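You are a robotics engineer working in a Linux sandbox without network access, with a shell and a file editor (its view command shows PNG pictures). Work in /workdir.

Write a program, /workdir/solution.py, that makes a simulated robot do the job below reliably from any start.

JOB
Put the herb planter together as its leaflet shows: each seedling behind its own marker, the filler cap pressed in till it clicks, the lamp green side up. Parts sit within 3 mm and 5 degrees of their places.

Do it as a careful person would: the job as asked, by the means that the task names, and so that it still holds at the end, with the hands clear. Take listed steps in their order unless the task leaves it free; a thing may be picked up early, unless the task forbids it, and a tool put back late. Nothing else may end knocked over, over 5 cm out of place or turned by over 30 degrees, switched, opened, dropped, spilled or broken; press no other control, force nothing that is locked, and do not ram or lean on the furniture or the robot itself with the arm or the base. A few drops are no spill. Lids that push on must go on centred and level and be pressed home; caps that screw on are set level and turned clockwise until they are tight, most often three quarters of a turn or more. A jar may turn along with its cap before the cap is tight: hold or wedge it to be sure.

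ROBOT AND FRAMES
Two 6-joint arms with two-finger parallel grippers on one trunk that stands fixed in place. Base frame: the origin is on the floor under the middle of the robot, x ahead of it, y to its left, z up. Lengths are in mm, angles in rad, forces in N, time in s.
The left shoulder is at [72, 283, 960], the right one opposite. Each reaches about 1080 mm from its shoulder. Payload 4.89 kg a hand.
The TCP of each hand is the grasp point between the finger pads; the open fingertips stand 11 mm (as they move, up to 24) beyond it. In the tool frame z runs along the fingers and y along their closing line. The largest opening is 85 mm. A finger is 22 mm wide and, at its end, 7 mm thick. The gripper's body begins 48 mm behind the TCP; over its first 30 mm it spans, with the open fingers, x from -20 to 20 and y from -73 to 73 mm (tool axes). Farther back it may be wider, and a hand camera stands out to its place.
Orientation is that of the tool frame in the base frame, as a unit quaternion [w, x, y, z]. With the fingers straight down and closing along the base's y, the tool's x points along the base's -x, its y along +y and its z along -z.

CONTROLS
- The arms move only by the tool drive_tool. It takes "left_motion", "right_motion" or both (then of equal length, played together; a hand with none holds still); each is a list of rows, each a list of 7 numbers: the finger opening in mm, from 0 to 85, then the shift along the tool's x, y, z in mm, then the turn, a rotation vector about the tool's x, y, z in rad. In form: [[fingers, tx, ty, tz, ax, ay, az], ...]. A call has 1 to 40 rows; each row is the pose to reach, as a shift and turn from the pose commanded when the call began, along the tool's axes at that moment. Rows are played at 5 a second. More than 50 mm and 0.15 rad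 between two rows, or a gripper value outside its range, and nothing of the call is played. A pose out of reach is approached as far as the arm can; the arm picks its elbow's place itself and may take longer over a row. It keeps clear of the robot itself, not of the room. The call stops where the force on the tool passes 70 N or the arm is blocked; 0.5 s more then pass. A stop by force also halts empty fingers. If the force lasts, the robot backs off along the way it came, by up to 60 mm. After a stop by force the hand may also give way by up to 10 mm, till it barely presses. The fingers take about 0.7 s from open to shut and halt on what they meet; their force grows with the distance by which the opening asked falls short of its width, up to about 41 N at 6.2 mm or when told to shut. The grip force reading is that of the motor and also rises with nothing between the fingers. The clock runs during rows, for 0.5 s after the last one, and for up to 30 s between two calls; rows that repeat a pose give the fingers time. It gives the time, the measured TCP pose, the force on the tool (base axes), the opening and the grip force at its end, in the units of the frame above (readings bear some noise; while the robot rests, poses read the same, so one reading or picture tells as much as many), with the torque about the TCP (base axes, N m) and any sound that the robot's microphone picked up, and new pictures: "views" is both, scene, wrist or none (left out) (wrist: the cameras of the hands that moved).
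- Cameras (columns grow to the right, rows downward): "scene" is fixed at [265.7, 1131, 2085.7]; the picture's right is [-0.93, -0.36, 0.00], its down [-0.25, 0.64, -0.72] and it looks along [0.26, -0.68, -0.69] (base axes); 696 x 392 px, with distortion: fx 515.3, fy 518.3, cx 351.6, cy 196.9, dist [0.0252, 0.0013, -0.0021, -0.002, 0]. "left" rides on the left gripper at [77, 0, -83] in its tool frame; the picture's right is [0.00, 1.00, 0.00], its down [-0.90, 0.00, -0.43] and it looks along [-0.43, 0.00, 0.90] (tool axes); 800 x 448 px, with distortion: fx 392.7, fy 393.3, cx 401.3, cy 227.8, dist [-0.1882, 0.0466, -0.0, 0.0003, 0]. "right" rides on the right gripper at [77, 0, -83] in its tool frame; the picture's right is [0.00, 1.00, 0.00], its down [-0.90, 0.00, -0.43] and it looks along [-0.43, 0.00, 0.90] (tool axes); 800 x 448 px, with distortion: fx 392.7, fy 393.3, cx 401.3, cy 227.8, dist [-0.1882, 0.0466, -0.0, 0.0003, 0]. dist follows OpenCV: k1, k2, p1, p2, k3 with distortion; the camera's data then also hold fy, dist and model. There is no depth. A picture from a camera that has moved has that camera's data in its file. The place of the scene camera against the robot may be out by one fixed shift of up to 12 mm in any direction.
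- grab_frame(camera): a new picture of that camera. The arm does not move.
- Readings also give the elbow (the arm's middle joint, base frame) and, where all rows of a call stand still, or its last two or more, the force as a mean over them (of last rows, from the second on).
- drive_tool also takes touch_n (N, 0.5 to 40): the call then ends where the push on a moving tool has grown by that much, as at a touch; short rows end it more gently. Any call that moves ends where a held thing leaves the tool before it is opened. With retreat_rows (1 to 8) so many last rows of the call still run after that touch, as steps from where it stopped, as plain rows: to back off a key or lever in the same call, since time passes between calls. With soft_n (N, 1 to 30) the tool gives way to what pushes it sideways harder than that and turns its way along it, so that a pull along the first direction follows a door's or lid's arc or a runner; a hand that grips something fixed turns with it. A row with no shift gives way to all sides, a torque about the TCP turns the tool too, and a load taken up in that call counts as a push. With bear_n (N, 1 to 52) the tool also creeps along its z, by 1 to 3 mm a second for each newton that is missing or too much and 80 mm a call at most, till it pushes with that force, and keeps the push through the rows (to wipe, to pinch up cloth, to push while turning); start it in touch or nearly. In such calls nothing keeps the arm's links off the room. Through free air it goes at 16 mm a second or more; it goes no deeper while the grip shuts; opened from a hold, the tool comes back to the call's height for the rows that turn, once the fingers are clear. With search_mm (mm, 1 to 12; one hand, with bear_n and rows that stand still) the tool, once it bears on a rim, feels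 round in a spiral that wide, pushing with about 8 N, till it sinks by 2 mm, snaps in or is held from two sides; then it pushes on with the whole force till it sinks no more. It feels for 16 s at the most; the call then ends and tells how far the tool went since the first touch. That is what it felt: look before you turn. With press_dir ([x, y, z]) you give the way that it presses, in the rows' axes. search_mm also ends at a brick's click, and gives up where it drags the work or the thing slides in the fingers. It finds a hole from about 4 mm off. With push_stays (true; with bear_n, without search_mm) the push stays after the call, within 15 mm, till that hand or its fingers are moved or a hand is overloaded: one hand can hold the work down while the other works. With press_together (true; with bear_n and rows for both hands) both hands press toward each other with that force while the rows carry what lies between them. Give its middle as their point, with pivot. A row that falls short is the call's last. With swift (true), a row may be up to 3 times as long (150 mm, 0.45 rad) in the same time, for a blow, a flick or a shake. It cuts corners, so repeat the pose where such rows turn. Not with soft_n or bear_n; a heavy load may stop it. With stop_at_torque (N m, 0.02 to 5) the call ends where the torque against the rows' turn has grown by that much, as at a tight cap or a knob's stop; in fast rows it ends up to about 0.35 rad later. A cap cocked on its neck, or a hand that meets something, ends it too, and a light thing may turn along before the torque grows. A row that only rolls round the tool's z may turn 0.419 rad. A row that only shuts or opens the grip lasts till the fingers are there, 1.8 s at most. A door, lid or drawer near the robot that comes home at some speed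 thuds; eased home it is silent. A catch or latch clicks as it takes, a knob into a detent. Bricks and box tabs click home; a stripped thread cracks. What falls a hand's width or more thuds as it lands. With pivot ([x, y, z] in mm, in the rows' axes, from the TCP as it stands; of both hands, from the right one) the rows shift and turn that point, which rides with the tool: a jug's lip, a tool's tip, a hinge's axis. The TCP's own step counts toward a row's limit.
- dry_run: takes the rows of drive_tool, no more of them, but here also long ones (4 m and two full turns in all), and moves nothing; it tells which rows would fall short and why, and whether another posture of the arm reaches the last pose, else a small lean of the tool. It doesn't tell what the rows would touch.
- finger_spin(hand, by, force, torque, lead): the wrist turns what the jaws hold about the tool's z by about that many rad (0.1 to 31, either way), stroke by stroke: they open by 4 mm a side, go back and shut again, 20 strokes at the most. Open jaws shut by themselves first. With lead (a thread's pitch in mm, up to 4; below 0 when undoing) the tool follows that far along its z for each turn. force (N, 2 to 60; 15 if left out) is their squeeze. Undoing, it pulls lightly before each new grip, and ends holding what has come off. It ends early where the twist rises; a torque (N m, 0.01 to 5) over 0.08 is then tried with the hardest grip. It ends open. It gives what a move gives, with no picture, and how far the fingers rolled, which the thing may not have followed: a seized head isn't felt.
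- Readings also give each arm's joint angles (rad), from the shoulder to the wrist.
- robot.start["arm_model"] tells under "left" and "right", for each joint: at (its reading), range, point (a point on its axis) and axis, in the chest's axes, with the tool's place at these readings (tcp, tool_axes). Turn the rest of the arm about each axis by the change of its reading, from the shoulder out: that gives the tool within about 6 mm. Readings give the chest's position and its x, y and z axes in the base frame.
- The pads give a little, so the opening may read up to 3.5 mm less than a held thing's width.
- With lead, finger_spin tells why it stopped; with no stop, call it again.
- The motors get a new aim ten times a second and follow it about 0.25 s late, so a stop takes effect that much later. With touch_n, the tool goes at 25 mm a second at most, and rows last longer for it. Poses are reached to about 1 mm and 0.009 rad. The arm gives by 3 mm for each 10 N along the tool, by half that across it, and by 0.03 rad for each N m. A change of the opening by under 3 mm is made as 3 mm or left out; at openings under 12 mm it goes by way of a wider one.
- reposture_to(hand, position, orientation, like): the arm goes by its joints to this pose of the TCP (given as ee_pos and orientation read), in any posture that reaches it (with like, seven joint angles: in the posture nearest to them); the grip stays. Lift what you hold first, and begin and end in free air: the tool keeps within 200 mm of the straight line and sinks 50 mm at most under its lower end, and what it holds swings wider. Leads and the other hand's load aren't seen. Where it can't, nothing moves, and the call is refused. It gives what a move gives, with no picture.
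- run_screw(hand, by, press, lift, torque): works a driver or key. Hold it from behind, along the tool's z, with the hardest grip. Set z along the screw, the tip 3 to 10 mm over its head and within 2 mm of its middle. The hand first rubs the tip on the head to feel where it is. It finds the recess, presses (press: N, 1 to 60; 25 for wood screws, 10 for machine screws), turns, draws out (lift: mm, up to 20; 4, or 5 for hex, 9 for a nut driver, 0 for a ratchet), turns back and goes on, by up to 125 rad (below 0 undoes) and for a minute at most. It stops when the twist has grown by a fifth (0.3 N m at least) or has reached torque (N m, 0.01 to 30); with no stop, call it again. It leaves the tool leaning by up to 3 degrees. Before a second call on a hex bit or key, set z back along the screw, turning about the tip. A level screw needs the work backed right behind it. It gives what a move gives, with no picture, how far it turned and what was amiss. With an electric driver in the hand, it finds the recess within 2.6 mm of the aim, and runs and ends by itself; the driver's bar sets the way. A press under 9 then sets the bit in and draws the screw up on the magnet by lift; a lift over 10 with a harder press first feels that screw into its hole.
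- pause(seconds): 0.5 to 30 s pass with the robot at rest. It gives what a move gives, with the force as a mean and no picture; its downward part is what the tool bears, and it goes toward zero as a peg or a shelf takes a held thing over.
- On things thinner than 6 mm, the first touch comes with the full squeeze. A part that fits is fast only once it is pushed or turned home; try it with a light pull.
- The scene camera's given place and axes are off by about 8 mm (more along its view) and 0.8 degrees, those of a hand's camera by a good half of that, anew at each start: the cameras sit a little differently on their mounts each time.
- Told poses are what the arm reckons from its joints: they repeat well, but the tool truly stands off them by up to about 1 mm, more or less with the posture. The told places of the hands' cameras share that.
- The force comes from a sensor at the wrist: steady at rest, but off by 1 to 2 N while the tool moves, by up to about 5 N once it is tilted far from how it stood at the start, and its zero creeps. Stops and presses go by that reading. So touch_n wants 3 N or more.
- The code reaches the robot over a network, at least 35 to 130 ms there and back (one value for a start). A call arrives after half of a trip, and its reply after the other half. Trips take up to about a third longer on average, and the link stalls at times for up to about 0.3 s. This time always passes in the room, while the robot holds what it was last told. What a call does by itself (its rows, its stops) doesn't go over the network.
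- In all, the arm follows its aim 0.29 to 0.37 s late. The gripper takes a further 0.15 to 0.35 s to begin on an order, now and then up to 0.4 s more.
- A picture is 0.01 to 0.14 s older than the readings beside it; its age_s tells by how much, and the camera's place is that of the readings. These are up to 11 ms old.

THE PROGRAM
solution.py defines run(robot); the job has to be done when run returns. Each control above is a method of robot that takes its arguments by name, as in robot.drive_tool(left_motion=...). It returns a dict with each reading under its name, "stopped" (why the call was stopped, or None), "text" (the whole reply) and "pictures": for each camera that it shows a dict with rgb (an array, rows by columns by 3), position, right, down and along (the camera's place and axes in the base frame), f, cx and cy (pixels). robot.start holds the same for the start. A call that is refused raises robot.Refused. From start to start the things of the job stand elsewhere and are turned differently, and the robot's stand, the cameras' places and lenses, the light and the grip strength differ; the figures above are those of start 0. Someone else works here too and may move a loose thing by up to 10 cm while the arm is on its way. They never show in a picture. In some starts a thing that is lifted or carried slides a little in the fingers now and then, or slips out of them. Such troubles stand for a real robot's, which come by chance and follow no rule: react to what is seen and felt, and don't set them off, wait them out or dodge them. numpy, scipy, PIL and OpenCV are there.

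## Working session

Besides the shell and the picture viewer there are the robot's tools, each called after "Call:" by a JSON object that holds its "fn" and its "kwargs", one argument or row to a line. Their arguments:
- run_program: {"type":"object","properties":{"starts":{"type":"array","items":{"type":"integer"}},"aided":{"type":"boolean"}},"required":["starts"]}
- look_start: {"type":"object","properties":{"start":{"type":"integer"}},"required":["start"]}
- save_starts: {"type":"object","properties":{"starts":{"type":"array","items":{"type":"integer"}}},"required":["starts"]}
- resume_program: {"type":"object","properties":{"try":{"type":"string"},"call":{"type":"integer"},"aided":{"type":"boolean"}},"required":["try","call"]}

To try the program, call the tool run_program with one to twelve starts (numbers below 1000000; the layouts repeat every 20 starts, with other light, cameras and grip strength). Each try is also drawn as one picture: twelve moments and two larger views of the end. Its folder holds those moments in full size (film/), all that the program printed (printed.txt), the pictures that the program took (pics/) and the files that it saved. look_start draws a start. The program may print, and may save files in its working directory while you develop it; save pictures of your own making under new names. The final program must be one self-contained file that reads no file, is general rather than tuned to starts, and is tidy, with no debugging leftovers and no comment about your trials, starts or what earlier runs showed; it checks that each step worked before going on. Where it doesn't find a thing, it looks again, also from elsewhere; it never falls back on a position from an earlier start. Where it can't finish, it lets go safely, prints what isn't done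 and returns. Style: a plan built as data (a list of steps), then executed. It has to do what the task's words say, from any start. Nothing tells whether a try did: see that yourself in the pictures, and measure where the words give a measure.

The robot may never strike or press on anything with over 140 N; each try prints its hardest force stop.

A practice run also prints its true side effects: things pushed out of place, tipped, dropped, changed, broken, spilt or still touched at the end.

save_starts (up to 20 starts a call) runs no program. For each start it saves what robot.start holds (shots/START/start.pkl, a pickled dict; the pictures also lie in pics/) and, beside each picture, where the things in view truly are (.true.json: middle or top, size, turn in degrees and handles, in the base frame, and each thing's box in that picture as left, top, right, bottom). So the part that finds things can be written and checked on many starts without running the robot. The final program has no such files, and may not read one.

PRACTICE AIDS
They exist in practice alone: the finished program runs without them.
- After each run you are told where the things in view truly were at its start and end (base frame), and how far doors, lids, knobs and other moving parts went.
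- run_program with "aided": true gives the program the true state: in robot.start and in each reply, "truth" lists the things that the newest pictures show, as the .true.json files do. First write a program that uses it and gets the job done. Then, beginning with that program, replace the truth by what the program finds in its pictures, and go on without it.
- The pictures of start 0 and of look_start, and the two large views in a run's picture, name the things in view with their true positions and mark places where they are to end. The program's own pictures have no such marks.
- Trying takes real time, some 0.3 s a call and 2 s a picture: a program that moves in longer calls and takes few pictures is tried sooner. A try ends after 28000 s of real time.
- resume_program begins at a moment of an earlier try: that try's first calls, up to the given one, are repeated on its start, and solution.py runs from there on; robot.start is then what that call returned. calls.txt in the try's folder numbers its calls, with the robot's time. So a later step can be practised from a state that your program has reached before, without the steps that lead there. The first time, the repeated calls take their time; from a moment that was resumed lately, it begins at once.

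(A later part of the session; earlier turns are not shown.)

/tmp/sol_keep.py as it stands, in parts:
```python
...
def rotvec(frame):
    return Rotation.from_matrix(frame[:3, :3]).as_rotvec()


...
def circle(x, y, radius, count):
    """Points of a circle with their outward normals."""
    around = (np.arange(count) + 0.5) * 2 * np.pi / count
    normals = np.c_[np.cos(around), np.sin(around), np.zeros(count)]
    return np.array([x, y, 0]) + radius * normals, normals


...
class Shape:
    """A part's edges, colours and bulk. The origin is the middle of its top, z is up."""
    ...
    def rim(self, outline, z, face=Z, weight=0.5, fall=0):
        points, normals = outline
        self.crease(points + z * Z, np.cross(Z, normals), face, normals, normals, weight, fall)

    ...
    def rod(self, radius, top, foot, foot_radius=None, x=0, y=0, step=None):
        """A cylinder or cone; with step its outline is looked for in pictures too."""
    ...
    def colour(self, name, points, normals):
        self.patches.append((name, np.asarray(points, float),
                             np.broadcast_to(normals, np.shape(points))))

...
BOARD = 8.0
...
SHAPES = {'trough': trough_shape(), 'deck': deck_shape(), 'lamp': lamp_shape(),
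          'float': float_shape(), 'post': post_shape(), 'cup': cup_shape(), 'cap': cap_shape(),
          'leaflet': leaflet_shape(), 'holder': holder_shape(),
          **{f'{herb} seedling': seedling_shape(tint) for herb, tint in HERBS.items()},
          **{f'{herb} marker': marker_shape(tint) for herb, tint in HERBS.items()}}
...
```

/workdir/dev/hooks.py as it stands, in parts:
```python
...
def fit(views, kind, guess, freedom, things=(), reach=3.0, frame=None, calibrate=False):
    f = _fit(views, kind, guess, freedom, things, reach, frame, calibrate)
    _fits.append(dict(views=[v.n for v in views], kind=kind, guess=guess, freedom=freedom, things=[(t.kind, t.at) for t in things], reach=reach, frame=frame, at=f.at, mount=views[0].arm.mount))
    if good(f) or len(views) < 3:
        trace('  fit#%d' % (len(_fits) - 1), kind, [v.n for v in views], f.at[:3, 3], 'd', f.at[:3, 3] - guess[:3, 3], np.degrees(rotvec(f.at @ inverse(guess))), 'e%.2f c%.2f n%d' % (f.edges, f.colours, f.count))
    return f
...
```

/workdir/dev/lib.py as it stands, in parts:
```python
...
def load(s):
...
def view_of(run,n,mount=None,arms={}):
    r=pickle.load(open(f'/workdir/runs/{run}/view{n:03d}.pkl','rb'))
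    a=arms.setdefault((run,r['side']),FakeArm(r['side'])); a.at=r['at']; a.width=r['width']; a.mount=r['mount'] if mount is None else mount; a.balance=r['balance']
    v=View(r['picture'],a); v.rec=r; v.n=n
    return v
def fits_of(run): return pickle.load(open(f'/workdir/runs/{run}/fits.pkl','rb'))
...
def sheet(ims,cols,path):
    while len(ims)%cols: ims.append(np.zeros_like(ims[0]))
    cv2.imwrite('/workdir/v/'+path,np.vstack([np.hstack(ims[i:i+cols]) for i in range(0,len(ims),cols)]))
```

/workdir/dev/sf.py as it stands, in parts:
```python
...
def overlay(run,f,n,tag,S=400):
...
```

Call:
{"fn": "run_program", "kwargs": {
  "starts": [6,26,39,59,12],
  "aided": true
}}

```text
start 6: the program ran to its end; ended at 290 s after 88 calls; force stops 0; side effects: none; picture: runs/020_start6/film.png
truly, at the start (base frame, mm): planter trough middle [790.0, 0.0, 787.0], turned -90.0 degrees; water-level float middle [820.0, -420.0, 811.0], turned -90.0 degrees; planter deck middle [790.0, -255.0, 772.0], turned 0.0 degrees; net cup middle [675.0, 280.0, 785.0], turned -90.0 degrees; sage seedling middle [675.0, 205.0, 814.0], turned -90.0 degrees; sage marker middle [675.0, 360.0, 785.0], turned -90.0 degrees; net cup middle [750.0, 280.0, 785.0], turned -90.0 degrees; dill seedling middle [750.0, 205.0, 812.0], turned -90.0 degrees; dill marker middle [750.0, 360.0, 785.0], turned -90.0 degrees; net cup middle [825.0, 280.0, 785.0], turned -90.0 degrees; mint seedling middle [825.0, 205.0, 810.0], turned -90.0 degrees; mint marker middle [825.0, 360.0, 785.0], turned -90.0 degrees; lamp post middle [665.0, -420.0, 857.0], turned -90.0 degrees; lamp post middle [735.0, -420.0, 857.0], turned -90.0 degrees; grow lamp middle [790.0, -367.0, 778.0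], turned 0.0 degrees; filler cap middle [905.0, -417.0, 767.0], turned 0.0 degrees
truly, at the end (base frame, mm): planter trough middle [790.0, 0.0, 787.0], turned -90.0 degrees; water-level float middle [820.0, -420.0, 811.0], turned -90.0 degrees; planter deck middle [790.0, 1.0, 827.0], turned -90.0 degrees; sage marker middle [750.0, 72.0, 836.0], turned 88.0 degrees; dill seedling middle [750.0, 205.0, 812.0], turned -90.0 degrees; dill marker middle [750.0, 1.0, 836.0], turned 89.0 degrees; net cup middle [825.0, 280.0, 785.0], turned -90.0 degrees; mint seedling middle [825.0, 205.0, 810.0], turned -90.0 degrees; lamp post middle [665.0, -420.0, 857.0], turned -90.0 degrees; lamp post middle [735.0, -420.0, 857.0], turned -90.0 degrees; grow lamp middle [790.0, -367.0, 778.0], turned 0.0 degrees; filler cap middle [759.0, -120.0, 838.0], turned 105.0 degrees; lamp board middle [790.0, -305.0, 769.0], turned -90.0 degrees; herb planter leaflet middle [1125.0, 11.0, 883.0], turned -80.0 degrees; seedling board middle [760.0, 290.0, 767.0], turned -90.0 degrees
filler cap the right arm was stopped on its way: out of reach

start 26: the program ran to its end; ended at 155 s after 35 calls; force stops 0; side effects: none; picture: runs/020_start26/film.png
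truly, at the start (base frame, mm): planter trough middle [790.0, 0.0, 787.0], turned -90.0 degrees; water-level float middle [820.0, -420.0, 811.0], turned -90.0 degrees; planter deck middle [790.0, -255.0, 772.0], turned 0.0 degrees; net cup middle [675.0, 280.0, 785.0], turned -90.0 degrees; sage seedling middle [675.0, 205.0, 814.0], turned -90.0 degrees; sage marker middle [675.0, 360.0, 785.0], turned -90.0 degrees; net cup middle [750.0, 280.0, 785.0], turned -90.0 degrees; dill seedling middle [750.0, 205.0, 812.0], turned -90.0 degrees; dill marker middle [750.0, 360.0, 785.0], turned -90.0 degrees; net cup middle [825.0, 280.0, 785.0], turned -90.0 degrees; mint seedling middle [825.0, 205.0, 810.0], turned -90.0 degrees; mint marker middle [825.0, 360.0, 785.0], turned -90.0 degrees; lamp post middle [665.0, -420.0, 857.0], turned -90.0 degrees; lamp post middle [735.0, -420.0, 857.0], turned -90.0 degrees; grow lamp middle [790.0, -367.0, 778.0], turned 0.0 degrees; filler cap middle [905.0, -417.0, 767.0], turned 0.0 degrees
truly, at the end (base frame, mm): planter trough middle [785.0, 3.0, 787.0], turned -89.0 degrees; water-level float middle [820.0, -420.0, 811.0], turned -90.0 degrees; planter deck middle [785.0, 3.0, 827.0], turned -89.0 degrees; net cup middle [675.0, 280.0, 785.0], turned -90.0 degrees; sage seedling middle [675.0, 205.0, 814.0], turned -90.0 degrees; sage marker middle [675.0, 360.0, 785.0], turned -90.0 degrees; dill seedling middle [750.0, 205.0, 812.0], turned -90.0 degrees; net cup middle [825.0, 280.0, 785.0], turned -90.0 degrees; mint seedling middle [825.0, 205.0, 810.0], turned -90.0 degrees; mint marker middle [825.0, 360.0, 785.0], turned -90.0 degrees; lamp post middle [665.0, -420.0, 857.0], turned -90.0 degrees; lamp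 post middle [735.0, -420.0, 857.0], turned -90.0 degrees; grow lamp middle [790.0, -367.0, 778.0], turned 0.0 degrees; filler cap middle [905.0, -417.0, 767.0], turned 0.0 degrees; seedling board middle [760.0, 290.0, 767.0], turned -90.0 degrees; lamp board middle [790.0, -305.0, 769.0], turned -90.0 degrees
deck onto the trough the right arm was stopped on its way: out of reach

start 39: the program ran to its end; ended at 196 s after 48 calls; force stops 0; side effects: none; picture: runs/020_start39/film.png
truly, at the start (base frame, mm): planter trough middle [790.0, 50.0, 787.0], turned -90.0 degrees; water-level float middle [820.0, -370.0, 811.0], turned -90.0 degrees; planter deck middle [790.0, -205.0, 772.0], turned 0.0 degrees; net cup middle [663.0, 329.0, 785.0], turned -86.0 degrees; sage seedling middle [668.0, 254.0, 814.0], turned -86.0 degrees; sage marker middle [658.0, 409.0, 785.0], turned -86.0 degrees; net cup middle [738.0, 334.0, 785.0], turned -86.0 degrees; dill seedling middle [743.0, 259.0, 812.0], turned -86.0 degrees; dill marker middle [733.0, 413.0, 785.0], turned -86.0 degrees; net cup middle [813.0, 338.0, 785.0], turned -86.0 degrees; mint seedling middle [818.0, 263.0, 810.0], turned -86.0 degrees; mint marker middle [808.0, 418.0, 785.0], turned -86.0 degrees; lamp post middle [665.0, -370.0, 857.0], turned -90.0 degrees; lamp post middle [735.0, -370.0, 857.0], turned -90.0 degrees; grow lamp middle [790.0, -317.0, 778.0], turned 0.0 degrees; filler cap middle [905.0, -367.0, 767.0], turned 0.0 degrees
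truly, at the end (base frame, mm): planter trough middle [791.0, 50.0, 787.0], turned -90.0 degrees; water-level float middle [820.0, -370.0, 811.0], turned -90.0 degrees; planter deck middle [791.0, 50.0, 827.0], turned -90.0 degrees; net cup middle [663.0, 329.0, 785.0], turned -86.0 degrees; sage seedling middle [668.0, 254.0, 814.0], turned -86.0 degrees; sage marker middle [658.0, 409.0, 785.0], turned -86.0 degrees; net cup middle [738.0, 334.0, 785.0], turned -86.0 degrees; dill seedling middle [743.0, 259.0, 812.0], turned -86.0 degrees; dill marker middle [733.0, 413.0, 785.0], turned -86.0 degrees; net cup middle [813.0, 338.0, 785.0], turned -86.0 degrees; mint seedling middle [818.0, 263.0, 810.0], turned -86.0 degrees; mint marker middle [808.0, 418.0, 785.0], turned -86.0 degrees; lamp post middle [804.0, 181.0, 889.0], turned -45.0 degrees; lamp post middle [735.0, -370.0, 857.0], turned -90.0 degrees; grow lamp middle [790.0, -317.0, 778.0], turned 0.0 degrees; filler cap middle [905.0, -367.0, 767.0], turned 0.0 degrees
left post the right arm was stopped on its way: out of reach

start 59: the program ran to its end; ended at 195 s after 49 calls; force stops 0; side effects: none; picture: runs/020_start59/film.png
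truly, at the start (base frame, mm): planter trough middle [790.0, 50.0, 787.0], turned -90.0 degrees; water-level float middle [820.0, -370.0, 811.0], turned -90.0 degrees; planter deck middle [790.0, -205.0, 772.0], turned 0.0 degrees; net cup middle [663.0, 329.0, 785.0], turned -86.0 degrees; sage seedling middle [668.0, 254.0, 814.0], turned -86.0 degrees; sage marker middle [658.0, 409.0, 785.0], turned -86.0 degrees; net cup middle [738.0, 334.0, 785.0], turned -86.0 degrees; dill seedling middle [743.0, 259.0, 812.0], turned -86.0 degrees; dill marker middle [733.0, 413.0, 785.0], turned -86.0 degrees; net cup middle [813.0, 338.0, 785.0], turned -86.0 degrees; mint seedling middle [818.0, 263.0, 810.0], turned -86.0 degrees; mint marker middle [808.0, 418.0, 785.0], turned -86.0 degrees; lamp post middle [665.0, -370.0, 857.0], turned -90.0 degrees; lamp post middle [735.0, -370.0, 857.0], turned -90.0 degrees; grow lamp middle [790.0, -317.0, 778.0], turned 0.0 degrees; filler cap middle [905.0, -367.0, 767.0], turned 0.0 degrees
truly, at the end (base frame, mm): planter trough middle [790.0, 51.0, 787.0], turned -90.0 degrees; water-level float middle [820.0, -370.0, 811.0], turned -90.0 degrees; planter deck middle [790.0, 51.0, 827.0], turned -90.0 degrees; net cup middle [663.0, 329.0, 785.0], turned -86.0 degrees; sage seedling middle [668.0, 254.0, 814.0], turned -86.0 degrees; sage marker middle [658.0, 409.0, 785.0], turned -86.0 degrees; net cup middle [738.0, 334.0, 785.0], turned -86.0 degrees; dill seedling middle [743.0, 259.0, 812.0], turned -86.0 degrees; dill marker middle [733.0, 413.0, 785.0], turned -86.0 degrees; net cup middle [813.0, 338.0, 785.0], turned -86.0 degrees; mint seedling middle [818.0, 263.0, 810.0], turned -86.0 degrees; mint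 marker middle [808.0, 418.0, 785.0], turned -86.0 degrees; lamp post middle [803.0, 181.0, 889.0], turned -44.0 degrees; lamp post middle [735.0, -370.0, 857.0], turned -90.0 degrees; grow lamp middle [790.0, -317.0, 778.0], turned 0.0 degrees; seedling board middle [747.0, 344.0, 767.0], turned -86.0 degrees
left post the right arm was stopped on its way: out of reach

start 12: the program ran to its end; ended at 211 s after 72 calls; force stops 0; side effects: herb plug dill broken; herb plug mint broken; picture: runs/020_start12/film.png
truly, at the start (base frame, mm): planter trough middle [790.0, -50.0, 787.0], turned -90.0 degrees; water-level float middle [820.0, -470.0, 811.0], turned -90.0 degrees; planter deck middle [790.0, -305.0, 772.0], turned 0.0 degrees; net cup middle [675.0, 230.0, 785.0], turned -90.0 degrees; sage seedling middle [675.0, 155.0, 814.0], turned -90.0 degrees; sage marker middle [675.0, 310.0, 785.0], turned -90.0 degrees; net cup middle [750.0, 230.0, 785.0], turned -90.0 degrees; dill seedling middle [750.0, 155.0, 812.0], turned -90.0 degrees; dill marker middle [750.0, 310.0, 785.0], turned -90.0 degrees; net cup middle [773.0, 415.0, 777.0], turned 163.0 degrees; mint seedling middle [825.0, 155.0, 810.0], turned -90.0 degrees; mint marker middle [825.0, 310.0, 785.0], turned -90.0 degrees; lamp post middle [665.0, -470.0, 857.0], turned -90.0 degrees; lamp post middle [735.0, -470.0, 857.0], turned -90.0 degrees; grow lamp middle [790.0, -417.0, 778.0], turned 0.0 degrees; filler cap middle [905.0, -467.0, 767.0], turned 0.0 degrees
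truly, at the end (base frame, mm): planter trough middle [790.0, -50.0, 787.0], turned -90.0 degrees; water-level float middle [820.0, -470.0, 811.0], turned -90.0 degrees; planter deck middle [790.0, -305.0, 772.0], turned 0.0 degrees; net cup middle [675.0, 230.0, 785.0], turned -90.0 degrees; sage seedling middle [675.0, 155.0, 814.0], turned -91.0 degrees; sage marker middle [675.0, 310.0, 785.0], turned -90.0 degrees; net cup middle [750.0, 230.0, 785.0], turned -90.0 degrees; dill seedling middle [750.0, 155.0, 812.0], turned -90.0 degrees; dill marker middle [750.0, 310.0, 785.0], turned -90.0 degrees; net cup middle [773.0, 415.0, 777.0], turned 163.0 degrees; mint seedling middle [825.0, 155.0, 810.0], turned -90.0 degrees; mint marker middle [825.0, 310.0, 785.0], turned -90.0 degrees; lamp post middle [665.0, -470.0, 857.0], turned -90.0 degrees; lamp post middle [735.0, -470.0, 857.0], turned -90.0 degrees; grow lamp middle [790.0, -417.0, 778.0], turned 0.0 degrees; filler cap middle [905.0, -467.0, 767.0], turned 0.0 degrees
cup [675. 230.] [(50, 52.5, 7.4, ']')]
cup [750. 230.] [(50, 52.5, 7.2, ']'), (46, 50.8, 19.0, ']'), (42, 49.2, 33.6, ']')]
cup [772. 416.] [(50, 53.5, 11.0, ']'), (46, 52.0, 23.7, ']'), (42, 50.8, 35.3, ']'), (0, 50.8, 36.0, ']')]
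sage seedling [675. 155.] [(30, 30.5, 2.2, ']')]
dill seedling [750. 155.] [(30, 30.8, 1.8, ']'), (26, 28.0, 7.5, ']'), (22, 24.8, 11.0, ']')]
mint seedling [825. 156.] [(30, 30.8, 2.4, ']'), (26, 28.0, 6.8, ']'), (22, 24.8, 10.8, ']'), (0, 12.8, 28.2, ']')]
```

```bash
cd /workdir; for r in $(ls runs | tail -5); do echo == $r; grep "STEP\|lowered\|placed\|searched\|tops" runs/$r/trace.txt | cut -c1-150 | sed 's/np.float64//g' ; done
```

```text
== 020_start12
== 020_start26
  31.3 STEP deck onto the trough right cost 8.2 tilt 0 ((182.08805665541058), (0.35712498126654507))
  32.0    lowered deck onto the trough left 5.3 True early 0.0
  32.0    searched left -5.5 [ -3.68   3.44 -61.49]
== 020_start39
  29.9 STEP deck onto the trough right cost 8.5 tilt 0 ((172.55308196468445), (-3.7052856832896324))
  30.4    lowered deck onto the trough left 1.4 True early 0.0
  30.5    placed [-0.23  0.99 -0.35] 0.24806946654964254
  32.2 STEP left post right cost 7.7 tilt 20 ((371.7339950063007), (-7.708107491146636))
  32.8    lowered left post left 35.2 True early 0.0
  32.9    searched left 34.8 [  3.94   3.2  -57.23]
== 020_start59
  31.6 STEP deck onto the trough right cost 8.5 tilt 0 ((172.3531735841301), (-3.5888956089085875))
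  32.2    lowered deck onto the trough left -1.2 True early 0.0
  32.3    placed [-0.33 -0.13 -0.89] 0.12452919319405657
  34.0 STEP left post right cost 7.8 tilt 20 ((371.2843287625084), (-7.656581309726469))
  34.6    lowered left post left 35.3 True early 0.0
  34.7    searched left 34.9 [  1.5    1.09 -57.15]
== 020_start6
  31.7 STEP deck onto the trough right cost 8.2 tilt 0 ((183.13018868172037), (0.28267052113087077))
  32.3    lowered deck onto the trough left -2.4 True early 0.0
  32.3    placed [ 0.42 -0.13 -2.13] 0.24949491703370533
  32.4 STEP sage marker left cost 3.2 tilt 0 ((304.3037533439889), (82.59574986500422))
  33.2    lowered sage marker left 24.7 True early 0.0
  33.2    searched left 0.4 [ -2.12  -1.28 -37.57]
  33.3    placed [-1.69 -1.42 -0.6 ] 0.6213384697677994
  33.3 STEP dill marker left cost 3.3 tilt 0 ((230.15222055252673), (83.50212443468641))
  34.0    lowered dill marker left 22.3 True early 0.0
  34.0    searched left -1.6 [ -0.52   0.99 -39.62]
  34.1    placed [ 0.02  0.87 -2.53] 0.7789077836711661
  34.6 STEP filler cap right cost 7.5 tilt 0 ((79.81932898546734), (-81.0237863032772))
  35.6    lowered filler cap left 3.7 True early 0.0
  35.7    placed [ 0.42 -0.27  4.95] 0.09230335818528253
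```

```bash
cd /workdir; sed -n '/STEP sage marker/,$p' runs/020_start6/trace.txt | cut -c1-200 | sed 's/^ *[0-9.]* *//' | grep -v "^view\|^right\|^left\|^chest\|^time" | sed "s/{'stopped': 'stopped in row/{/; s/{'stopped': \"stopped in row/{/" | cut -c1-175
```

```text
STEP sage marker left cost 3.2 tilt 0 (np.float64(304.3037533439889), np.float64(82.59574986500422))
fit#70 sage marker [16] [675.74 359.7  812.89] d [ 0.56 -0.37  0.26] [-0.03  0.14  0.35] e0.75 c0.94 n53
call 36 left {'touch_n': 5} [676.4, 359.6, 824.7] F [0.0, 0.1, 0.5] w 16.0 15.7 0.1 
call 37 left {} [676.4, 359.6, 824.8] F [-0.3, -0.1, 0.5] w 16.0 15.7 0.0 
fit#71 sage marker [16, 17] [675.88 360.08 812.58] d [ 0.14  0.38 -0.31] [-0.04  0.22  0.13] e0.91 c0.97 n106
call 38 left {} [676.5, 359.5, 824.8] F [0.2, 0.4, 0.5] w 0.0 4.1 35.0 
OFF call 41 left aim [750.    72.18 913.43] off [0.8  0.02 1.27] [ 0.05 -0.05  0.12] None
fit#72 sage marker [18] [750.26  71.46 902.9 ] d [-1.09 -0.24  0.43] [-0.02  0.57  1.29] e0.59 c0.68 n31
fit#73 deck [18] [790.84  -1.11 837.4 ] d [ 0.35 -0.79  0.23] [ 0.09 -0.13 -0.08] e0.91 c0.97 n92
fit#74 sage marker [19] [751.87  70.45 901.67] d [ 0.11 -0.13 -0.12] [-0.06  0.17  0.38] e0.59 c0.74 n31
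fit#75 deck [19] [791.15  -1.21 837.41] d [ 0.31 -0.1   0.01] [ 0.04 -0.11  0.02] e0.95 c0.97 n81
OFF call 45 left aim [750.79  71.56 902.05] off [ 0.81 -0.26  1.65] [-0.17 -0.34  0.3 ] None
call 46 left {'touch_n': 4} [751.5, 71.2, 900.1] F [-0.5, 0.4, 1.1] w 0.0 4.1 35.1 { 6 (left hand): the force on the tool changed by as much as was asked; the comman
lowered sage marker left 24.7 True early 0.0
call 47 left {'bear_n': 10, 'search_mm': 3} [749.3, 70.3, 875.8] F [-0.1, 0.1, 0.6] w 0.0 4.1 35.0 { 3 (left hand): it sank and bears again, or is held from two side
searched left 0.4 [ -2.12  -1.28 -37.57]
call 48 left {} [749.3, 70.4, 875.8] F [0.1, 0.2, 0.3] w 16.0 15.9 0.1 
fit#76 sage marker [20] [749.45  69.35 862.84] d [-1.69 -1.42 -0.6 ] [-0.13 -0.56  0.23] e0.83 c0.94 n50
placed [-1.69 -1.42 -0.6 ] 0.6213384697677994
STATE 49 dill marker
STEP dill marker left cost 3.3 tilt 0 (np.float64(230.15222055252673), np.float64(83.50212443468641))
fit#77 dill marker [21] [750.76 360.49 811.82] d [ 0.57  0.45 -0.48] [0.03 0.32 0.09] e0.93 c0.94 n53
call 53 left {'touch_n': 5} [751.0, 360.6, 823.5] F [-0.6, 0.2, 0.4] w 16.0 15.9 0.1 
call 54 left {} [751.1, 360.6, 823.7] F [-0.6, 0.3, 0.1] w 16.0 15.9 0.0 
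fit#78 dill marker [21, 22] [750.97 361.74 810.61] d [ 0.2   1.25 -1.21] [0.06 0.17 0.2 ] e0.87 c0.97 n114
call 55 left {} [751.1, 360.6, 823.7] F [-0.6, 0.3, 0.0] w 0.0 4.1 35.2 
fit#79 dill marker [23] [750.42  -1.16 901.87] d [-0.69 -0.09 -0.04] [-0.09 -0.09  0.95] e0.80 c0.57 n23
fit#80 deck [23] [789.98  -1.69 837.57] d [-1.16 -0.47  0.16] [ 0.03 -0.06  0.3 ] e0.89 c0.89 n93
fit#81 dill marker [24] [750.44  -2.25 900.69] d [ 0.05 -0.02 -0.07] [-0.05  0.04  0.2 ] e0.86 c0.57 n25
fit#82 deck [24] [789.97  -1.82 837.41] d [-0.01 -0.13 -0.16] [-0.01 -0.03  0.03] e0.93 c0.89 n84
call 63 left {'touch_n': 4} [750.6, -0.9, 898.7] F [0.3, 0.4, 0.5] w 0.0 4.1 34.6 { 8 (left hand): the force on the tool changed by as much as was asked; the command
lowered dill marker left 22.3 True early 0.0
call 64 left {'bear_n': 10, 'search_mm': 3} [749.8, 0.1, 874.8] F [-0.2, -0.1, 1.0] w 0.0 4.1 35.1 { 3 (left hand): it sank and bears again, or is held from two side
searched left -1.6 [ -0.52   0.99 -39.62]
call 65 left {} [749.8, 0.1, 874.8] F [0.1, -0.1, 0.3] w 16.0 15.9 0.0 
fit#83 dill marker [25] [749.86  -1.21 860.68] d [ 0.02  0.87 -2.53] [-0.   -0.72 -0.29] e0.92 c0.94 n50
placed [ 0.02  0.87 -2.53] 0.7789077836711661
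STATE 66 filler cap
STEP filler cap right cost 7.5 tilt 0 (np.float64(79.81932898546734), np.float64(-81.0237863032772))
OFF call 68 right aim [ 904.82 -417.44  862.43] off [1.28 0.24 1.47] [-0.08 -0.26 -0.16] None
fit#84 cap [26] [ 904.95 -416.44  778.38] d [-0.21  0.87  1.21] [-0.03 -0.01 -0.  ] e0.91 c0.97 n42
call 70 right {'touch_n': 5} [905.2, -416.1, 794.3] F [-0.3, -0.5, 1.0] w 48.0 48.1 0.0 
call 71 right {} [905.2, -416.1, 794.2] F [-0.3, -0.2, 0.8] w 48.0 48.1 0.1 
fit#85 cap [26, 27] [ 904.9  -417.04  776.38] d [-0.04 -0.6  -2.  ] [-0.01 -0.01 -0.  ] e0.72 c0.98 n84
call 72 right {} [905.2, -416.1, 794.3] F [0.0, -0.5, 1.0] w 33.0 36.0 16.6 
fit#86 cap [28] [ 759.39 -123.05  873.78] d [-0.63  0.02  0.39] [ 0.23 -0.01  0.  ] e0.90 c0.97 n36
fit#87 deck [28] [789.71   0.49 835.38] d [-0.26  2.31 -2.03] [-0.08  0.01 -0.35] e0.91 c0.81 n121
fit#88 cap [29] [ 758.   -120.94  871.87] d [-0.23 -0.08  0.3 ] [ 0.27 -0.12 -0.  ] e0.92 c0.97 n36
fit#89 deck [29] [789.87   0.62 835.21] d [ 0.15  0.13 -0.17] [0.02 0.01 0.01] e0.94 c0.81 n115
call 79 right {'touch_n': 4} [758.8, -120.6, 865.7] F [0.6, -0.4, 0.8] w 33.0 36.0 17.1 { 10 (right hand): the force on the tool changed by as much as was asked; the
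lowered filler cap left 3.7 True early 0.0
call 80 right {} [758.8, -120.6, 865.7] F [0.5, -0.4, -0.1] w 48.0 47.6 0.0 
fit#90 cap [30] [ 759.09 -120.62  849.82] d [ 0.42 -0.27  4.95] [ 0.06 -0.07  0.  ] e0.89 c0.97 n42
placed [ 0.42 -0.27  4.95] 0.09230335818528253
call 83 right {'touch_n': 4} [758.6, -120.2, 872.3] F [0.1, -0.4, 0.9] w 0.0 0.0 28.6 { 14 (right hand): the force on the tool changed by as much as was asked; the c
call 84 right {'bear_n': 15} [758.3, -120.3, 871.0] F [-3.8, -2.1, 15.1] w 0.0 0.0 28.7 {'heard': 'snap'}
0]
heard: snap
call 85 right {'bear_n': 25} [758.3, -120.3, 870.9] F [-5.6, -2.4, 24.2] w 0.0 0.0 28.7 
, 870.9]
call 86 right {'bear_n': 35} [758.4, -120.3, 870.9] F [-10.5, -3.6, 36.0] w 0.0 0.0 29.1 
]
call 87 right {'bear_n': 50} [758.4, -120.2, 870.8] F [-13.5, -5.2, 49.8] w 0.0 0.0 28.6 
OFF call 87 right aim [ 758.28 -120.28  872.39] off [ 0.12  0.08 -1.59] [-0.13 -0.33 -0.25] None
]
OFF call 88 right aim [ 758.56 -120.39  939.33] off [  0.34  -0.01 -25.23] [ 0.42 -0.14  0.2 ] out of reach
```

```bash
cd /workdir/dev; python sf.py 020_start6 71 74 76 78 81 83 85 88; grep "trough \[\|deck \[" ../runs/020_start6/trace.txt | head -12 | cut -c1-150; python - <<'E'
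from lib import *
for run in ('020_start6','019_start6','020_start26','020_start39','020_start59','020_start12','019_start15'):
  for n in (12,17,18,20,27):
    try: r=pickle.load(open(f'/workdir/runs/{run}/view{n:03d}.pkl','rb'))
    except: continue
    if n in (12,18,27): print(run,n,r['side'],r['mount'][:3,3],np.degrees(rotvec(r['mount'])))
E
```

```text
   3.7   fit#0 deck [0, 1, 2] [ 786.35 -255.34  779.67] d [ 0.35 -0.34 -0.33] [ 0.05 -0.2  -0.02] e0.98 c0.92 n605
   3.8   fit#1 deck [0, 1, 2] [ 715.86 -255.36  779.66] d [-0.14 -0.36 -0.34] [ 0.05 -0.2  -0.04] e0.59 c0.89 n607
   4.6   fit#8 deck [0, 1, 2, 3, 4, 5] [ 790.56 -255.26  780.2 ] d [4.21 0.08 0.53] [-0.03  0.1   0.01] e1.00 c0.96 n1211
   4.7   fit#9 deck [0, 1, 2, 3, 4, 5] [ 790.57 -255.27  780.21] d [ 0.   -0.    0.01] [-0.  0.  0.] e1.00 c0.96 n1211
  10.4   fit#10 trough [0, 1, 2, 3, 4, 5] [790.57  -0.1  825.36] d [-2.43  2.9   0.15] [-0.   -0.2  -0.03] e0.94 c1.00 n496
  10.5   fit#11 trough [0, 1, 2, 3, 4, 5] [790.6   -0.07 825.36] d [-2.4   2.93  0.16] [ 0.04 -0.15 -0.02] e0.58 c1.00 n511
  10.8   fit#15 trough [2] [983.77 332.96 825.67] d [ 1.77 -0.04  0.46] [-0.1   0.23  0.61] e0.38 c0.86 n47
  11.7   fit#18 trough [6, 7, 8, 9, 10, 11] [790.48  -0.32 827.19] d [-0.09 -0.22  1.83] [-0.01  0.24  0.02] e0.94 c0.98 n623
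  11.8   fit#19 trough [6, 7, 8, 9, 10, 11] [790.48  -0.32 827.17] d [ 0.    0.   -0.01] [0.   0.01 0.01] e0.94 c0.98 n624
  31.9   fit#66 deck [12] [ 790.17 -255.29  780.16] d [-0.39 -0.02 -0.05] [0.03 0.   0.02] e0.98 c0.86 n145
  32.0   fit#67 deck [12, 13] [ 790.19 -255.23  780.02] d [ 0.02  0.06 -0.14] [ 0.13 -0.05 -0.01] e0.99 c0.91 n228
  32.2   fit#68 deck [14] [790.14   0.2  892.08] d [-0.27  0.14 -0.17] [0.02 0.09 0.17] e0.81 c0.67 n78
020_start6 12 right [ 0.94  5.85 -0.83] [ 0.19  0.18 -0.17]
020_start6 18 left [-4.97  6.97  4.49] [ 0.16  0.29 -0.14]
020_start6 27 right [ 0.94  5.85 -0.83] [ 0.19  0.18 -0.17]
019_start6 12 right [ 0.97  5.88 -0.97] [ 0.19  0.17 -0.17]
019_start6 18 right [ 0.97  5.88 -0.97] [ 0.19  0.17 -0.17]
019_start6 27 left [-4.92  6.94  4.06] [ 0.1   0.3  -0.16]
020_start26 12 right [ 4.66  1.94 -1.03] [-0.42 -0.46 -0.09]
020_start39 12 right [ 5.87 -3.15 -6.98] [ 0.16 -0.06  0.12]
020_start39 18 right [ 5.87 -3.15 -6.98] [ 0.16 -0.06  0.12]
020_start59 12 right [ 1.83 -4.74 -1.67] [-0.1  -0.01  0.09]
020_start59 18 right [ 1.83 -4.74 -1.67] [-0.1  -0.01  0.09]
020_start12 12 left [ 3.87 -2.03  1.6 ] [-0.3   0.12 -0.27]
019_start15 12 right [ 0.86  3.16 11.54] [ 0.37 -0.08  0.01]
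019_start15 18 right [ 0.86  3.16 11.54] [ 0.37 -0.08  0.01]
019_start15 27 left [-0.13  2.32 -1.89] [-0.47  0.18 -0.12]
```

View /workdir/v/sf.png

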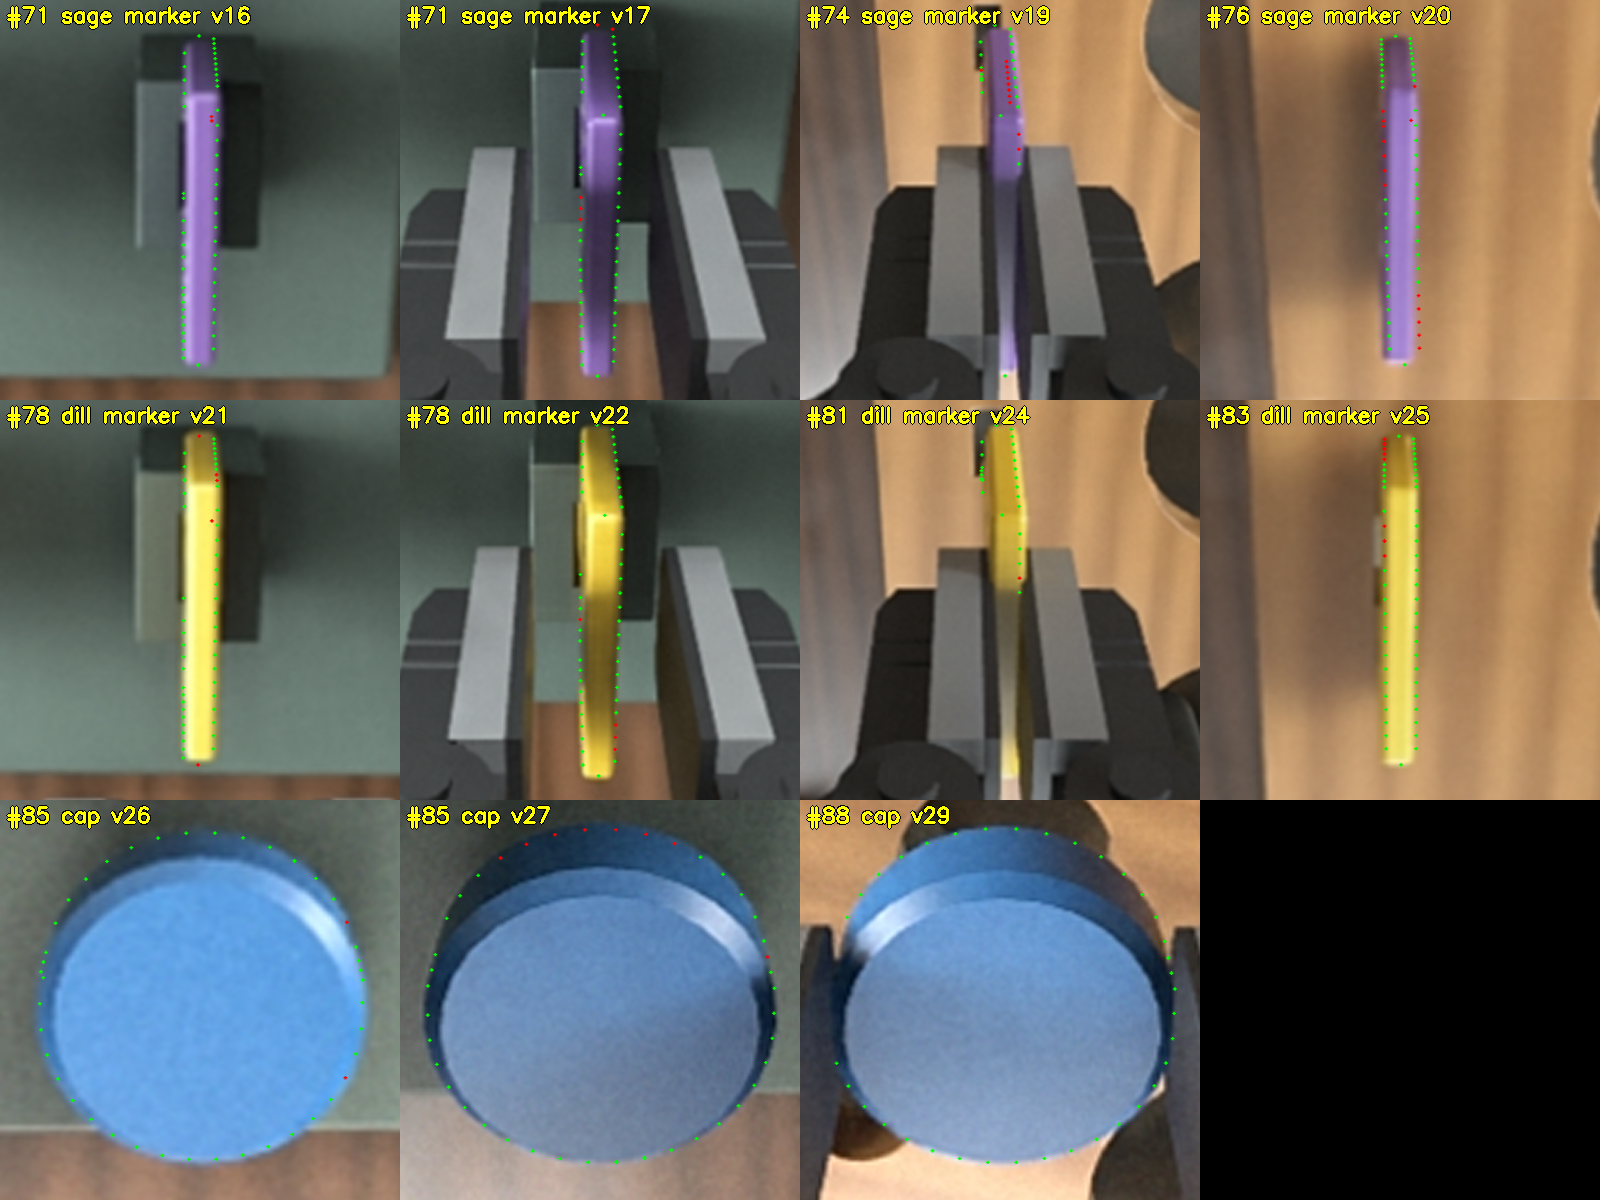

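```bash
cd /workdir/dev; sed -n '/STEP left post/,$p' ../runs/020_start39/trace.txt | cut -c1-200 | sed 's/^ *[0-9.]* *//' | grep -v "^view" | cut -c1-250; python - <<'E'
from sf import *
jobs=[]
F=fits_of('019_start6'); 
for k,n in ((95,36),(96,37),(100,39),(102,41),(104,43),(105,44)): jobs.append(('019_start6',F[k],n,f'#{k}'))
F=fits_of('020_start39')
ks=[k for k,f in enumerate(F) if f['kind']=='post' and len(f['views'])<3 and f['views'][0]>12]
for k in ks[1:3]: jobs.append(('020_start39',F[k],F[k]['views'][-1],f'#{k}'))
sheet([overlay(*j,400) for j in jobs],4,'sf.png')
E
```

```text
STEP left post right cost 7.7 tilt 20 (np.float64(371.7339950063007), np.float64(-7.708107491146636))
fit#70 post [16] [ 663.62 -369.58  958.22] d [-1.59  0.08  1.56] [0.03 0.23 0.  ] e0.83 c0.70 n96
call 35 right {'touch_n': 5} [660.3, -368.0, 928.4] F [0.8, -0.3, 0.6] w 34.0 34.4 0.1 
call 36 right {} [660.2, -368.1, 928.1] F [0.8, -0.2, 0.7] w 34.0 34.4 0.0 
fit#71 post [16, 17] [ 665.45 -370.04  956.63] d [ 1.83 -0.46 -1.58] [ 0.16  0.36 -0.  ] e0.89 c0.70 n189
call 37 right {} [660.2, -368.1, 928.1] F [0.6, -0.4, 0.7] w 0.0 14.1 27.5 
fit#72 post [18] [ 801.56  179.59 1045.81] d [-0.35  0.07  0.01] [ 0.35 -0.44  0.  ] e0.86 c0.70 n92
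fit#73 deck [18] [790.15  49.94 834.38] d [ 0.17  1.48 -0.15] [ 0.01 -0.01  0.04] e0.96 c0.97 n75
fit#74 post [19] [ 802.04  181.25 1044.97] d [ 0.03  0.26 -0.08] [-0.07 -0.02  0.  ] e0.89 c0.70 n93
fit#75 deck [19] [790.18  49.79 834.23] d [ 0.03 -0.15 -0.15] [ 0.01 -0.01 -0.  ] e0.96 c0.97 n75
call 44 right {'touch_n': 4} [797.6, 177.3, 997.1] F [0.5, -0.2, 0.4] w 0.0 14.1 27.9 
call 45 right {'touch_n': 6} [797.8, 178.2, 960.1] F [1.1, 0.3, 1.3] w 0.0 14.1 27.9 {'stopped': "stopped in row 14 (right hand): the force on the tool changed by as much as was asked; the co
lowered left post left 35.2 True early 0.0
call 46 right {'bear_n': 10, 'search_mm': 3} [801.4, 181.2, 959.7] F [-5.0, -4.1, 6.4] w 0.0 13.7 27.7 {'the right tool went since the first touch': '[3.2, 2.9, -0.2]'}
OFF call 46 right aim [797.77 177.23 960.42] off [ 3.63  3.97 -0.72] [-0.54 -0.24  1.3 ] out of reach
searched left 34.8 [  3.94   3.2  -57.23]
call 47 right {} [801.2, 181.2, 959.7] F [0.9, 0.0, 0.5] w 34.0 33.6 0.1 
OFF call 48 right aim [ 780.57  169.2  1025.44] off [ 1.43  0.6  -4.74] [ 0.42  0.14 -0.52] out of reach
```

View /workdir/v/sf.png

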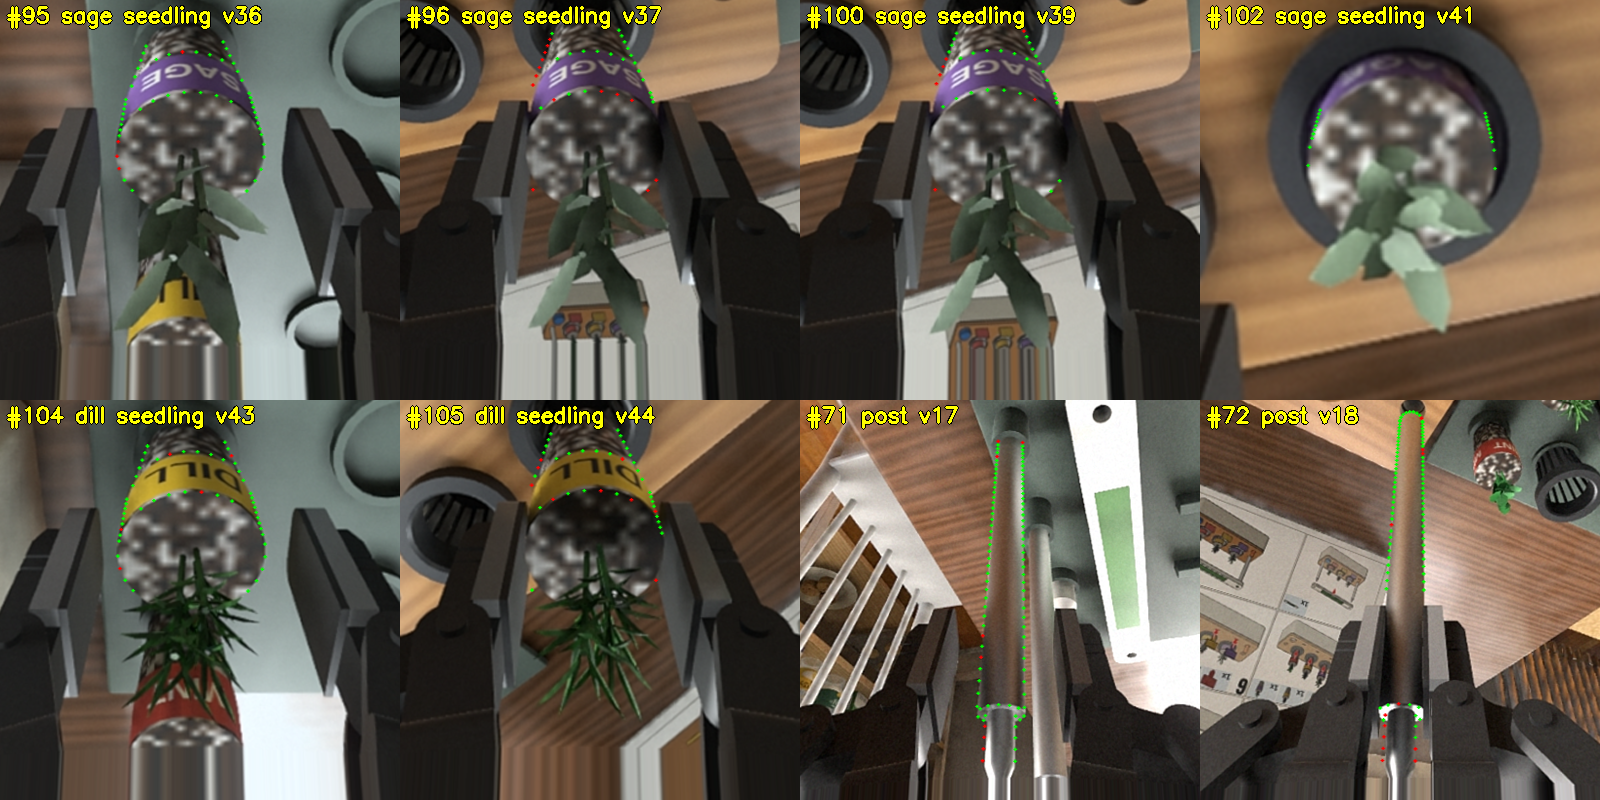

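```bash
cd /workdir/dev; cat > /tmp/c.py <<'E'
import sys; sys.path.insert(0,'/workdir/dev')
from lib import *
F=fits_of('020_start6')
def mk(head,ch,low):
    shape = Shape(19, [BOARD, 0], socket=6, rounded=True)
    shape.rod(18, -ch, -head+low, step=3); shape.rod(18-ch,0,-ch,18); shape.limbs=shape.limbs
    shape.rod(13.5, -head, -19)
    shape.rim(circle(0, 0, 18-ch, 36), 0, face=Z, weight=0.5)
    shape.rim(circle(0, 0, 18, 36), -head+low, face=-Z, weight=0)
    shape.colour('blue', circle(0, 0, 12, 8)[0], Z)
    return shape
for head in (10,11,12,13):
  for ch in (1.5,2,2.5):
    SHAPES['cap']=mk(head,ch,0); out=[]
    for k,vs in ((85,[26]),(85,[27]),(85,[26,27]),(90,[30])):
        f=F[k]; views=[view_of('020_start6',n,f['mount']) for n in vs]
        r=fit(views,'cap',f['at'],(0.3,0.3,1,3,3,4),[],3.0)
        out.append('%s e%.2f'%(r.at[:3,3].round(1),r.edges))
    print(head,ch,*out)
E
python /tmp/c.py; python - <<'E'
import sys; sys.path.insert(0,'/workdir/dev')
from lib import *
import json,glob
for f in glob.glob('/workdir/shots/*/pics/000_scene.true.json')[:1]:
    d=json.load(open(f)); 
    for t in (d if isinstance(d,list) else d.get('things',d)):
        print({k:v for k,v in t.items() if k not in ('box',)})
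E
```

```text
10 1.5 [ 905.5 -420.3  772.8] e0.53 [ 905.2 -415.4  778.5] e0.71 [ 905.1 -416.7  777.1] e0.60 [ 758.6 -121.2  852.2] e0.70
10 2 [ 905.4 -420.   774.8] e0.52 [ 904.8 -416.7  777.5] e0.71 [ 904.9 -416.7  777.5] e0.69 [ 758.5 -121.2  853.4] e0.62
10 2.5 [ 905.2 -419.7  776.1] e0.62 [ 904.8 -414.8  780.3] e0.78 [ 904.8 -416.1  778.9] e0.62 [ 757.6 -121.2  856. ] e0.60
11 1.5 [ 905.6 -417.   778.3] e0.55 [ 904.9 -416.6  777.1] e0.77 [ 904.9 -417.   776.7] e0.68 [ 759.1 -120.9  851.2] e0.65
11 2 [ 905.5 -420.4  773.9] e0.41 [ 904.8 -416.6  777.6] e0.89 [ 904.9 -416.9  777.3] e0.78 [ 758.7 -121.1  853. ] e0.67
11 2.5 [ 905.5 -420.2  775.2] e0.50 [ 904.8 -415.4  779.6] e0.89 [ 904.8 -416.5  778.5] e0.66 [ 758.1 -121.   855. ] e0.62
12 1.5 [ 905.5 -417.2  777.9] e0.73 [ 904.8 -417.2  776.6] e0.80 [ 904.9 -417.4  776.3] e0.72 [ 759.6 -120.6  850.3] e0.70
12 2 [ 905.2 -416.5  780.5] e0.72 [ 904.8 -417.   777.2] e0.91 [ 904.8 -417.1  777. ] e0.80 [ 759.1 -120.9  852.2] e0.71
12 2.5 [ 905.5 -420.6  774.9] e0.37 [ 904.9 -416.3  778.7] e0.80 [ 904.8 -416.8  778.2] e0.74 [ 758.5 -120.7  854.1] e0.70
13 1.5 [ 905.  -417.3  778.1] e0.67 [ 904.7 -418.   775.8] e0.94 [ 904.9 -417.6  776.8] e0.74 [ 760.  -120.4  849.4] e0.70
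13 2 [ 905.  -416.9  779.8] e0.71 [ 904.8 -417.5  776.8] e0.92 [ 904.9 -417.6  776.7] e0.81 [ 759.6 -120.6  851.1] e0.72
13 2.5 [ 905.  -416.6  781.3] e0.73 [ 904.8 -417.   778.2] e0.83 [ 904.8 -417.2  777.9] e0.75 [ 758.9 -120.6  853.3] e0.73
{'name': 'planter trough', 'centre': [790.0, 100.0, 787.0], 'size': [300.0, 120.0, 75.0], 'yaw': -90.0, 'tilt': 0, 'foot_top_z': [750.0, 825.0]}
{'name': 'water-level float', 'centre': [820.0, -320.0, 811.0], 'size': [26.0, 26.0, 106.0], 'yaw': -90.0, 'tilt': 0, 'foot_top_z': [758.0, 864.0]}
{'name': 'planter deck', 'centre': [790.0, -155.0, 772.0], 'size': [300.0, 120.0, 16.0], 'yaw': 0.0, 'tilt': 0, 'foot_top_z': [764.0, 780.0]}
{'name': 'net cup', 'centre': [675.0, 380.0, 785.0], 'size': [56.0, 56.0, 55.0], 'yaw': -90.0, 'tilt': 0, 'foot_top_z': [758.0, 813.0]}
{'name': 'sage seedling', 'centre': [675.0, 305.0, 814.0], 'size': [35.0, 35.0, 111.0], 'yaw': -90.0, 'tilt': 0, 'foot_top_z': [758.0, 869.0]}
{'name': 'sage marker', 'centre': [675.0, 460.0, 785.0], 'size': [38.0, 4.0, 50.0], 'yaw': -90.0, 'tilt': 0, 'foot_top_z': [760.0, 810.0]}
{'name': 'net cup', 'centre': [750.0, 380.0, 785.0], 'size': [56.0, 56.0, 55.0], 'yaw': -90.0, 'tilt': 0, 'foot_top_z': [758.0, 813.0]}
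{'name': 'dill seedling', 'centre': [750.0, 305.0, 812.0], 'size': [35.0, 35.0, 108.0], 'yaw': -90.0, 'tilt': 0, 'foot_top_z': [758.0, 866.0]}
{'name': 'dill marker', 'centre': [750.0, 460.0, 785.0], 'size': [38.0, 4.0, 50.0], 'yaw': -90.0, 'tilt': 0, 'foot_top_z': [760.0, 810.0]}
{'name': 'net cup', 'centre': [1029.0, 410.0, 777.0], 'size': [56.0, 56.0, 55.0], 'yaw': 11.0, 'tilt': 0, 'foot_top_z': [750.0, 805.0]}
{'name': 'mint seedling', 'centre': [825.0, 305.0, 810.0], 'size': [35.0, 35.0, 104.0], 'yaw': -90.0, 'tilt': 0, 'foot_top_z': [758.0, 862.0]}
{'name': 'mint marker', 'centre': [825.0, 460.0, 785.0], 'size': [38.0, 4.0, 50.0], 'yaw': -90.0, 'tilt': 0, 'foot_top_z': [760.0, 810.0]}
{'name': 'lamp post', 'centre': [665.0, -320.0, 857.0], 'size': [14.0, 14.0, 199.0], 'yaw': -90.0, 'tilt': 0, 'foot_top_z': [758.0, 957.0]}
{'name': 'lamp post', 'centre': [735.0, -320.0, 857.0], 'size': [14.0, 14.0, 199.0], 'yaw': -90.0, 'tilt': 0, 'foot_top_z': [758.0, 957.0]}
{'name': 'grow lamp', 'centre': [790.0, -267.0, 778.0], 'size': [292.0, 36.0, 16.0], 'yaw': 0.0, 'tilt': 0, 'foot_top_z': [770.0, 786.0]}
{'name': 'filler cap', 'centre': [905.0, -317.0, 767.0], 'size': [36.0, 36.0, 19.0], 'yaw': 0.0, 'tilt': 0, 'foot_top_z': [758.0, 777.0]}
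```

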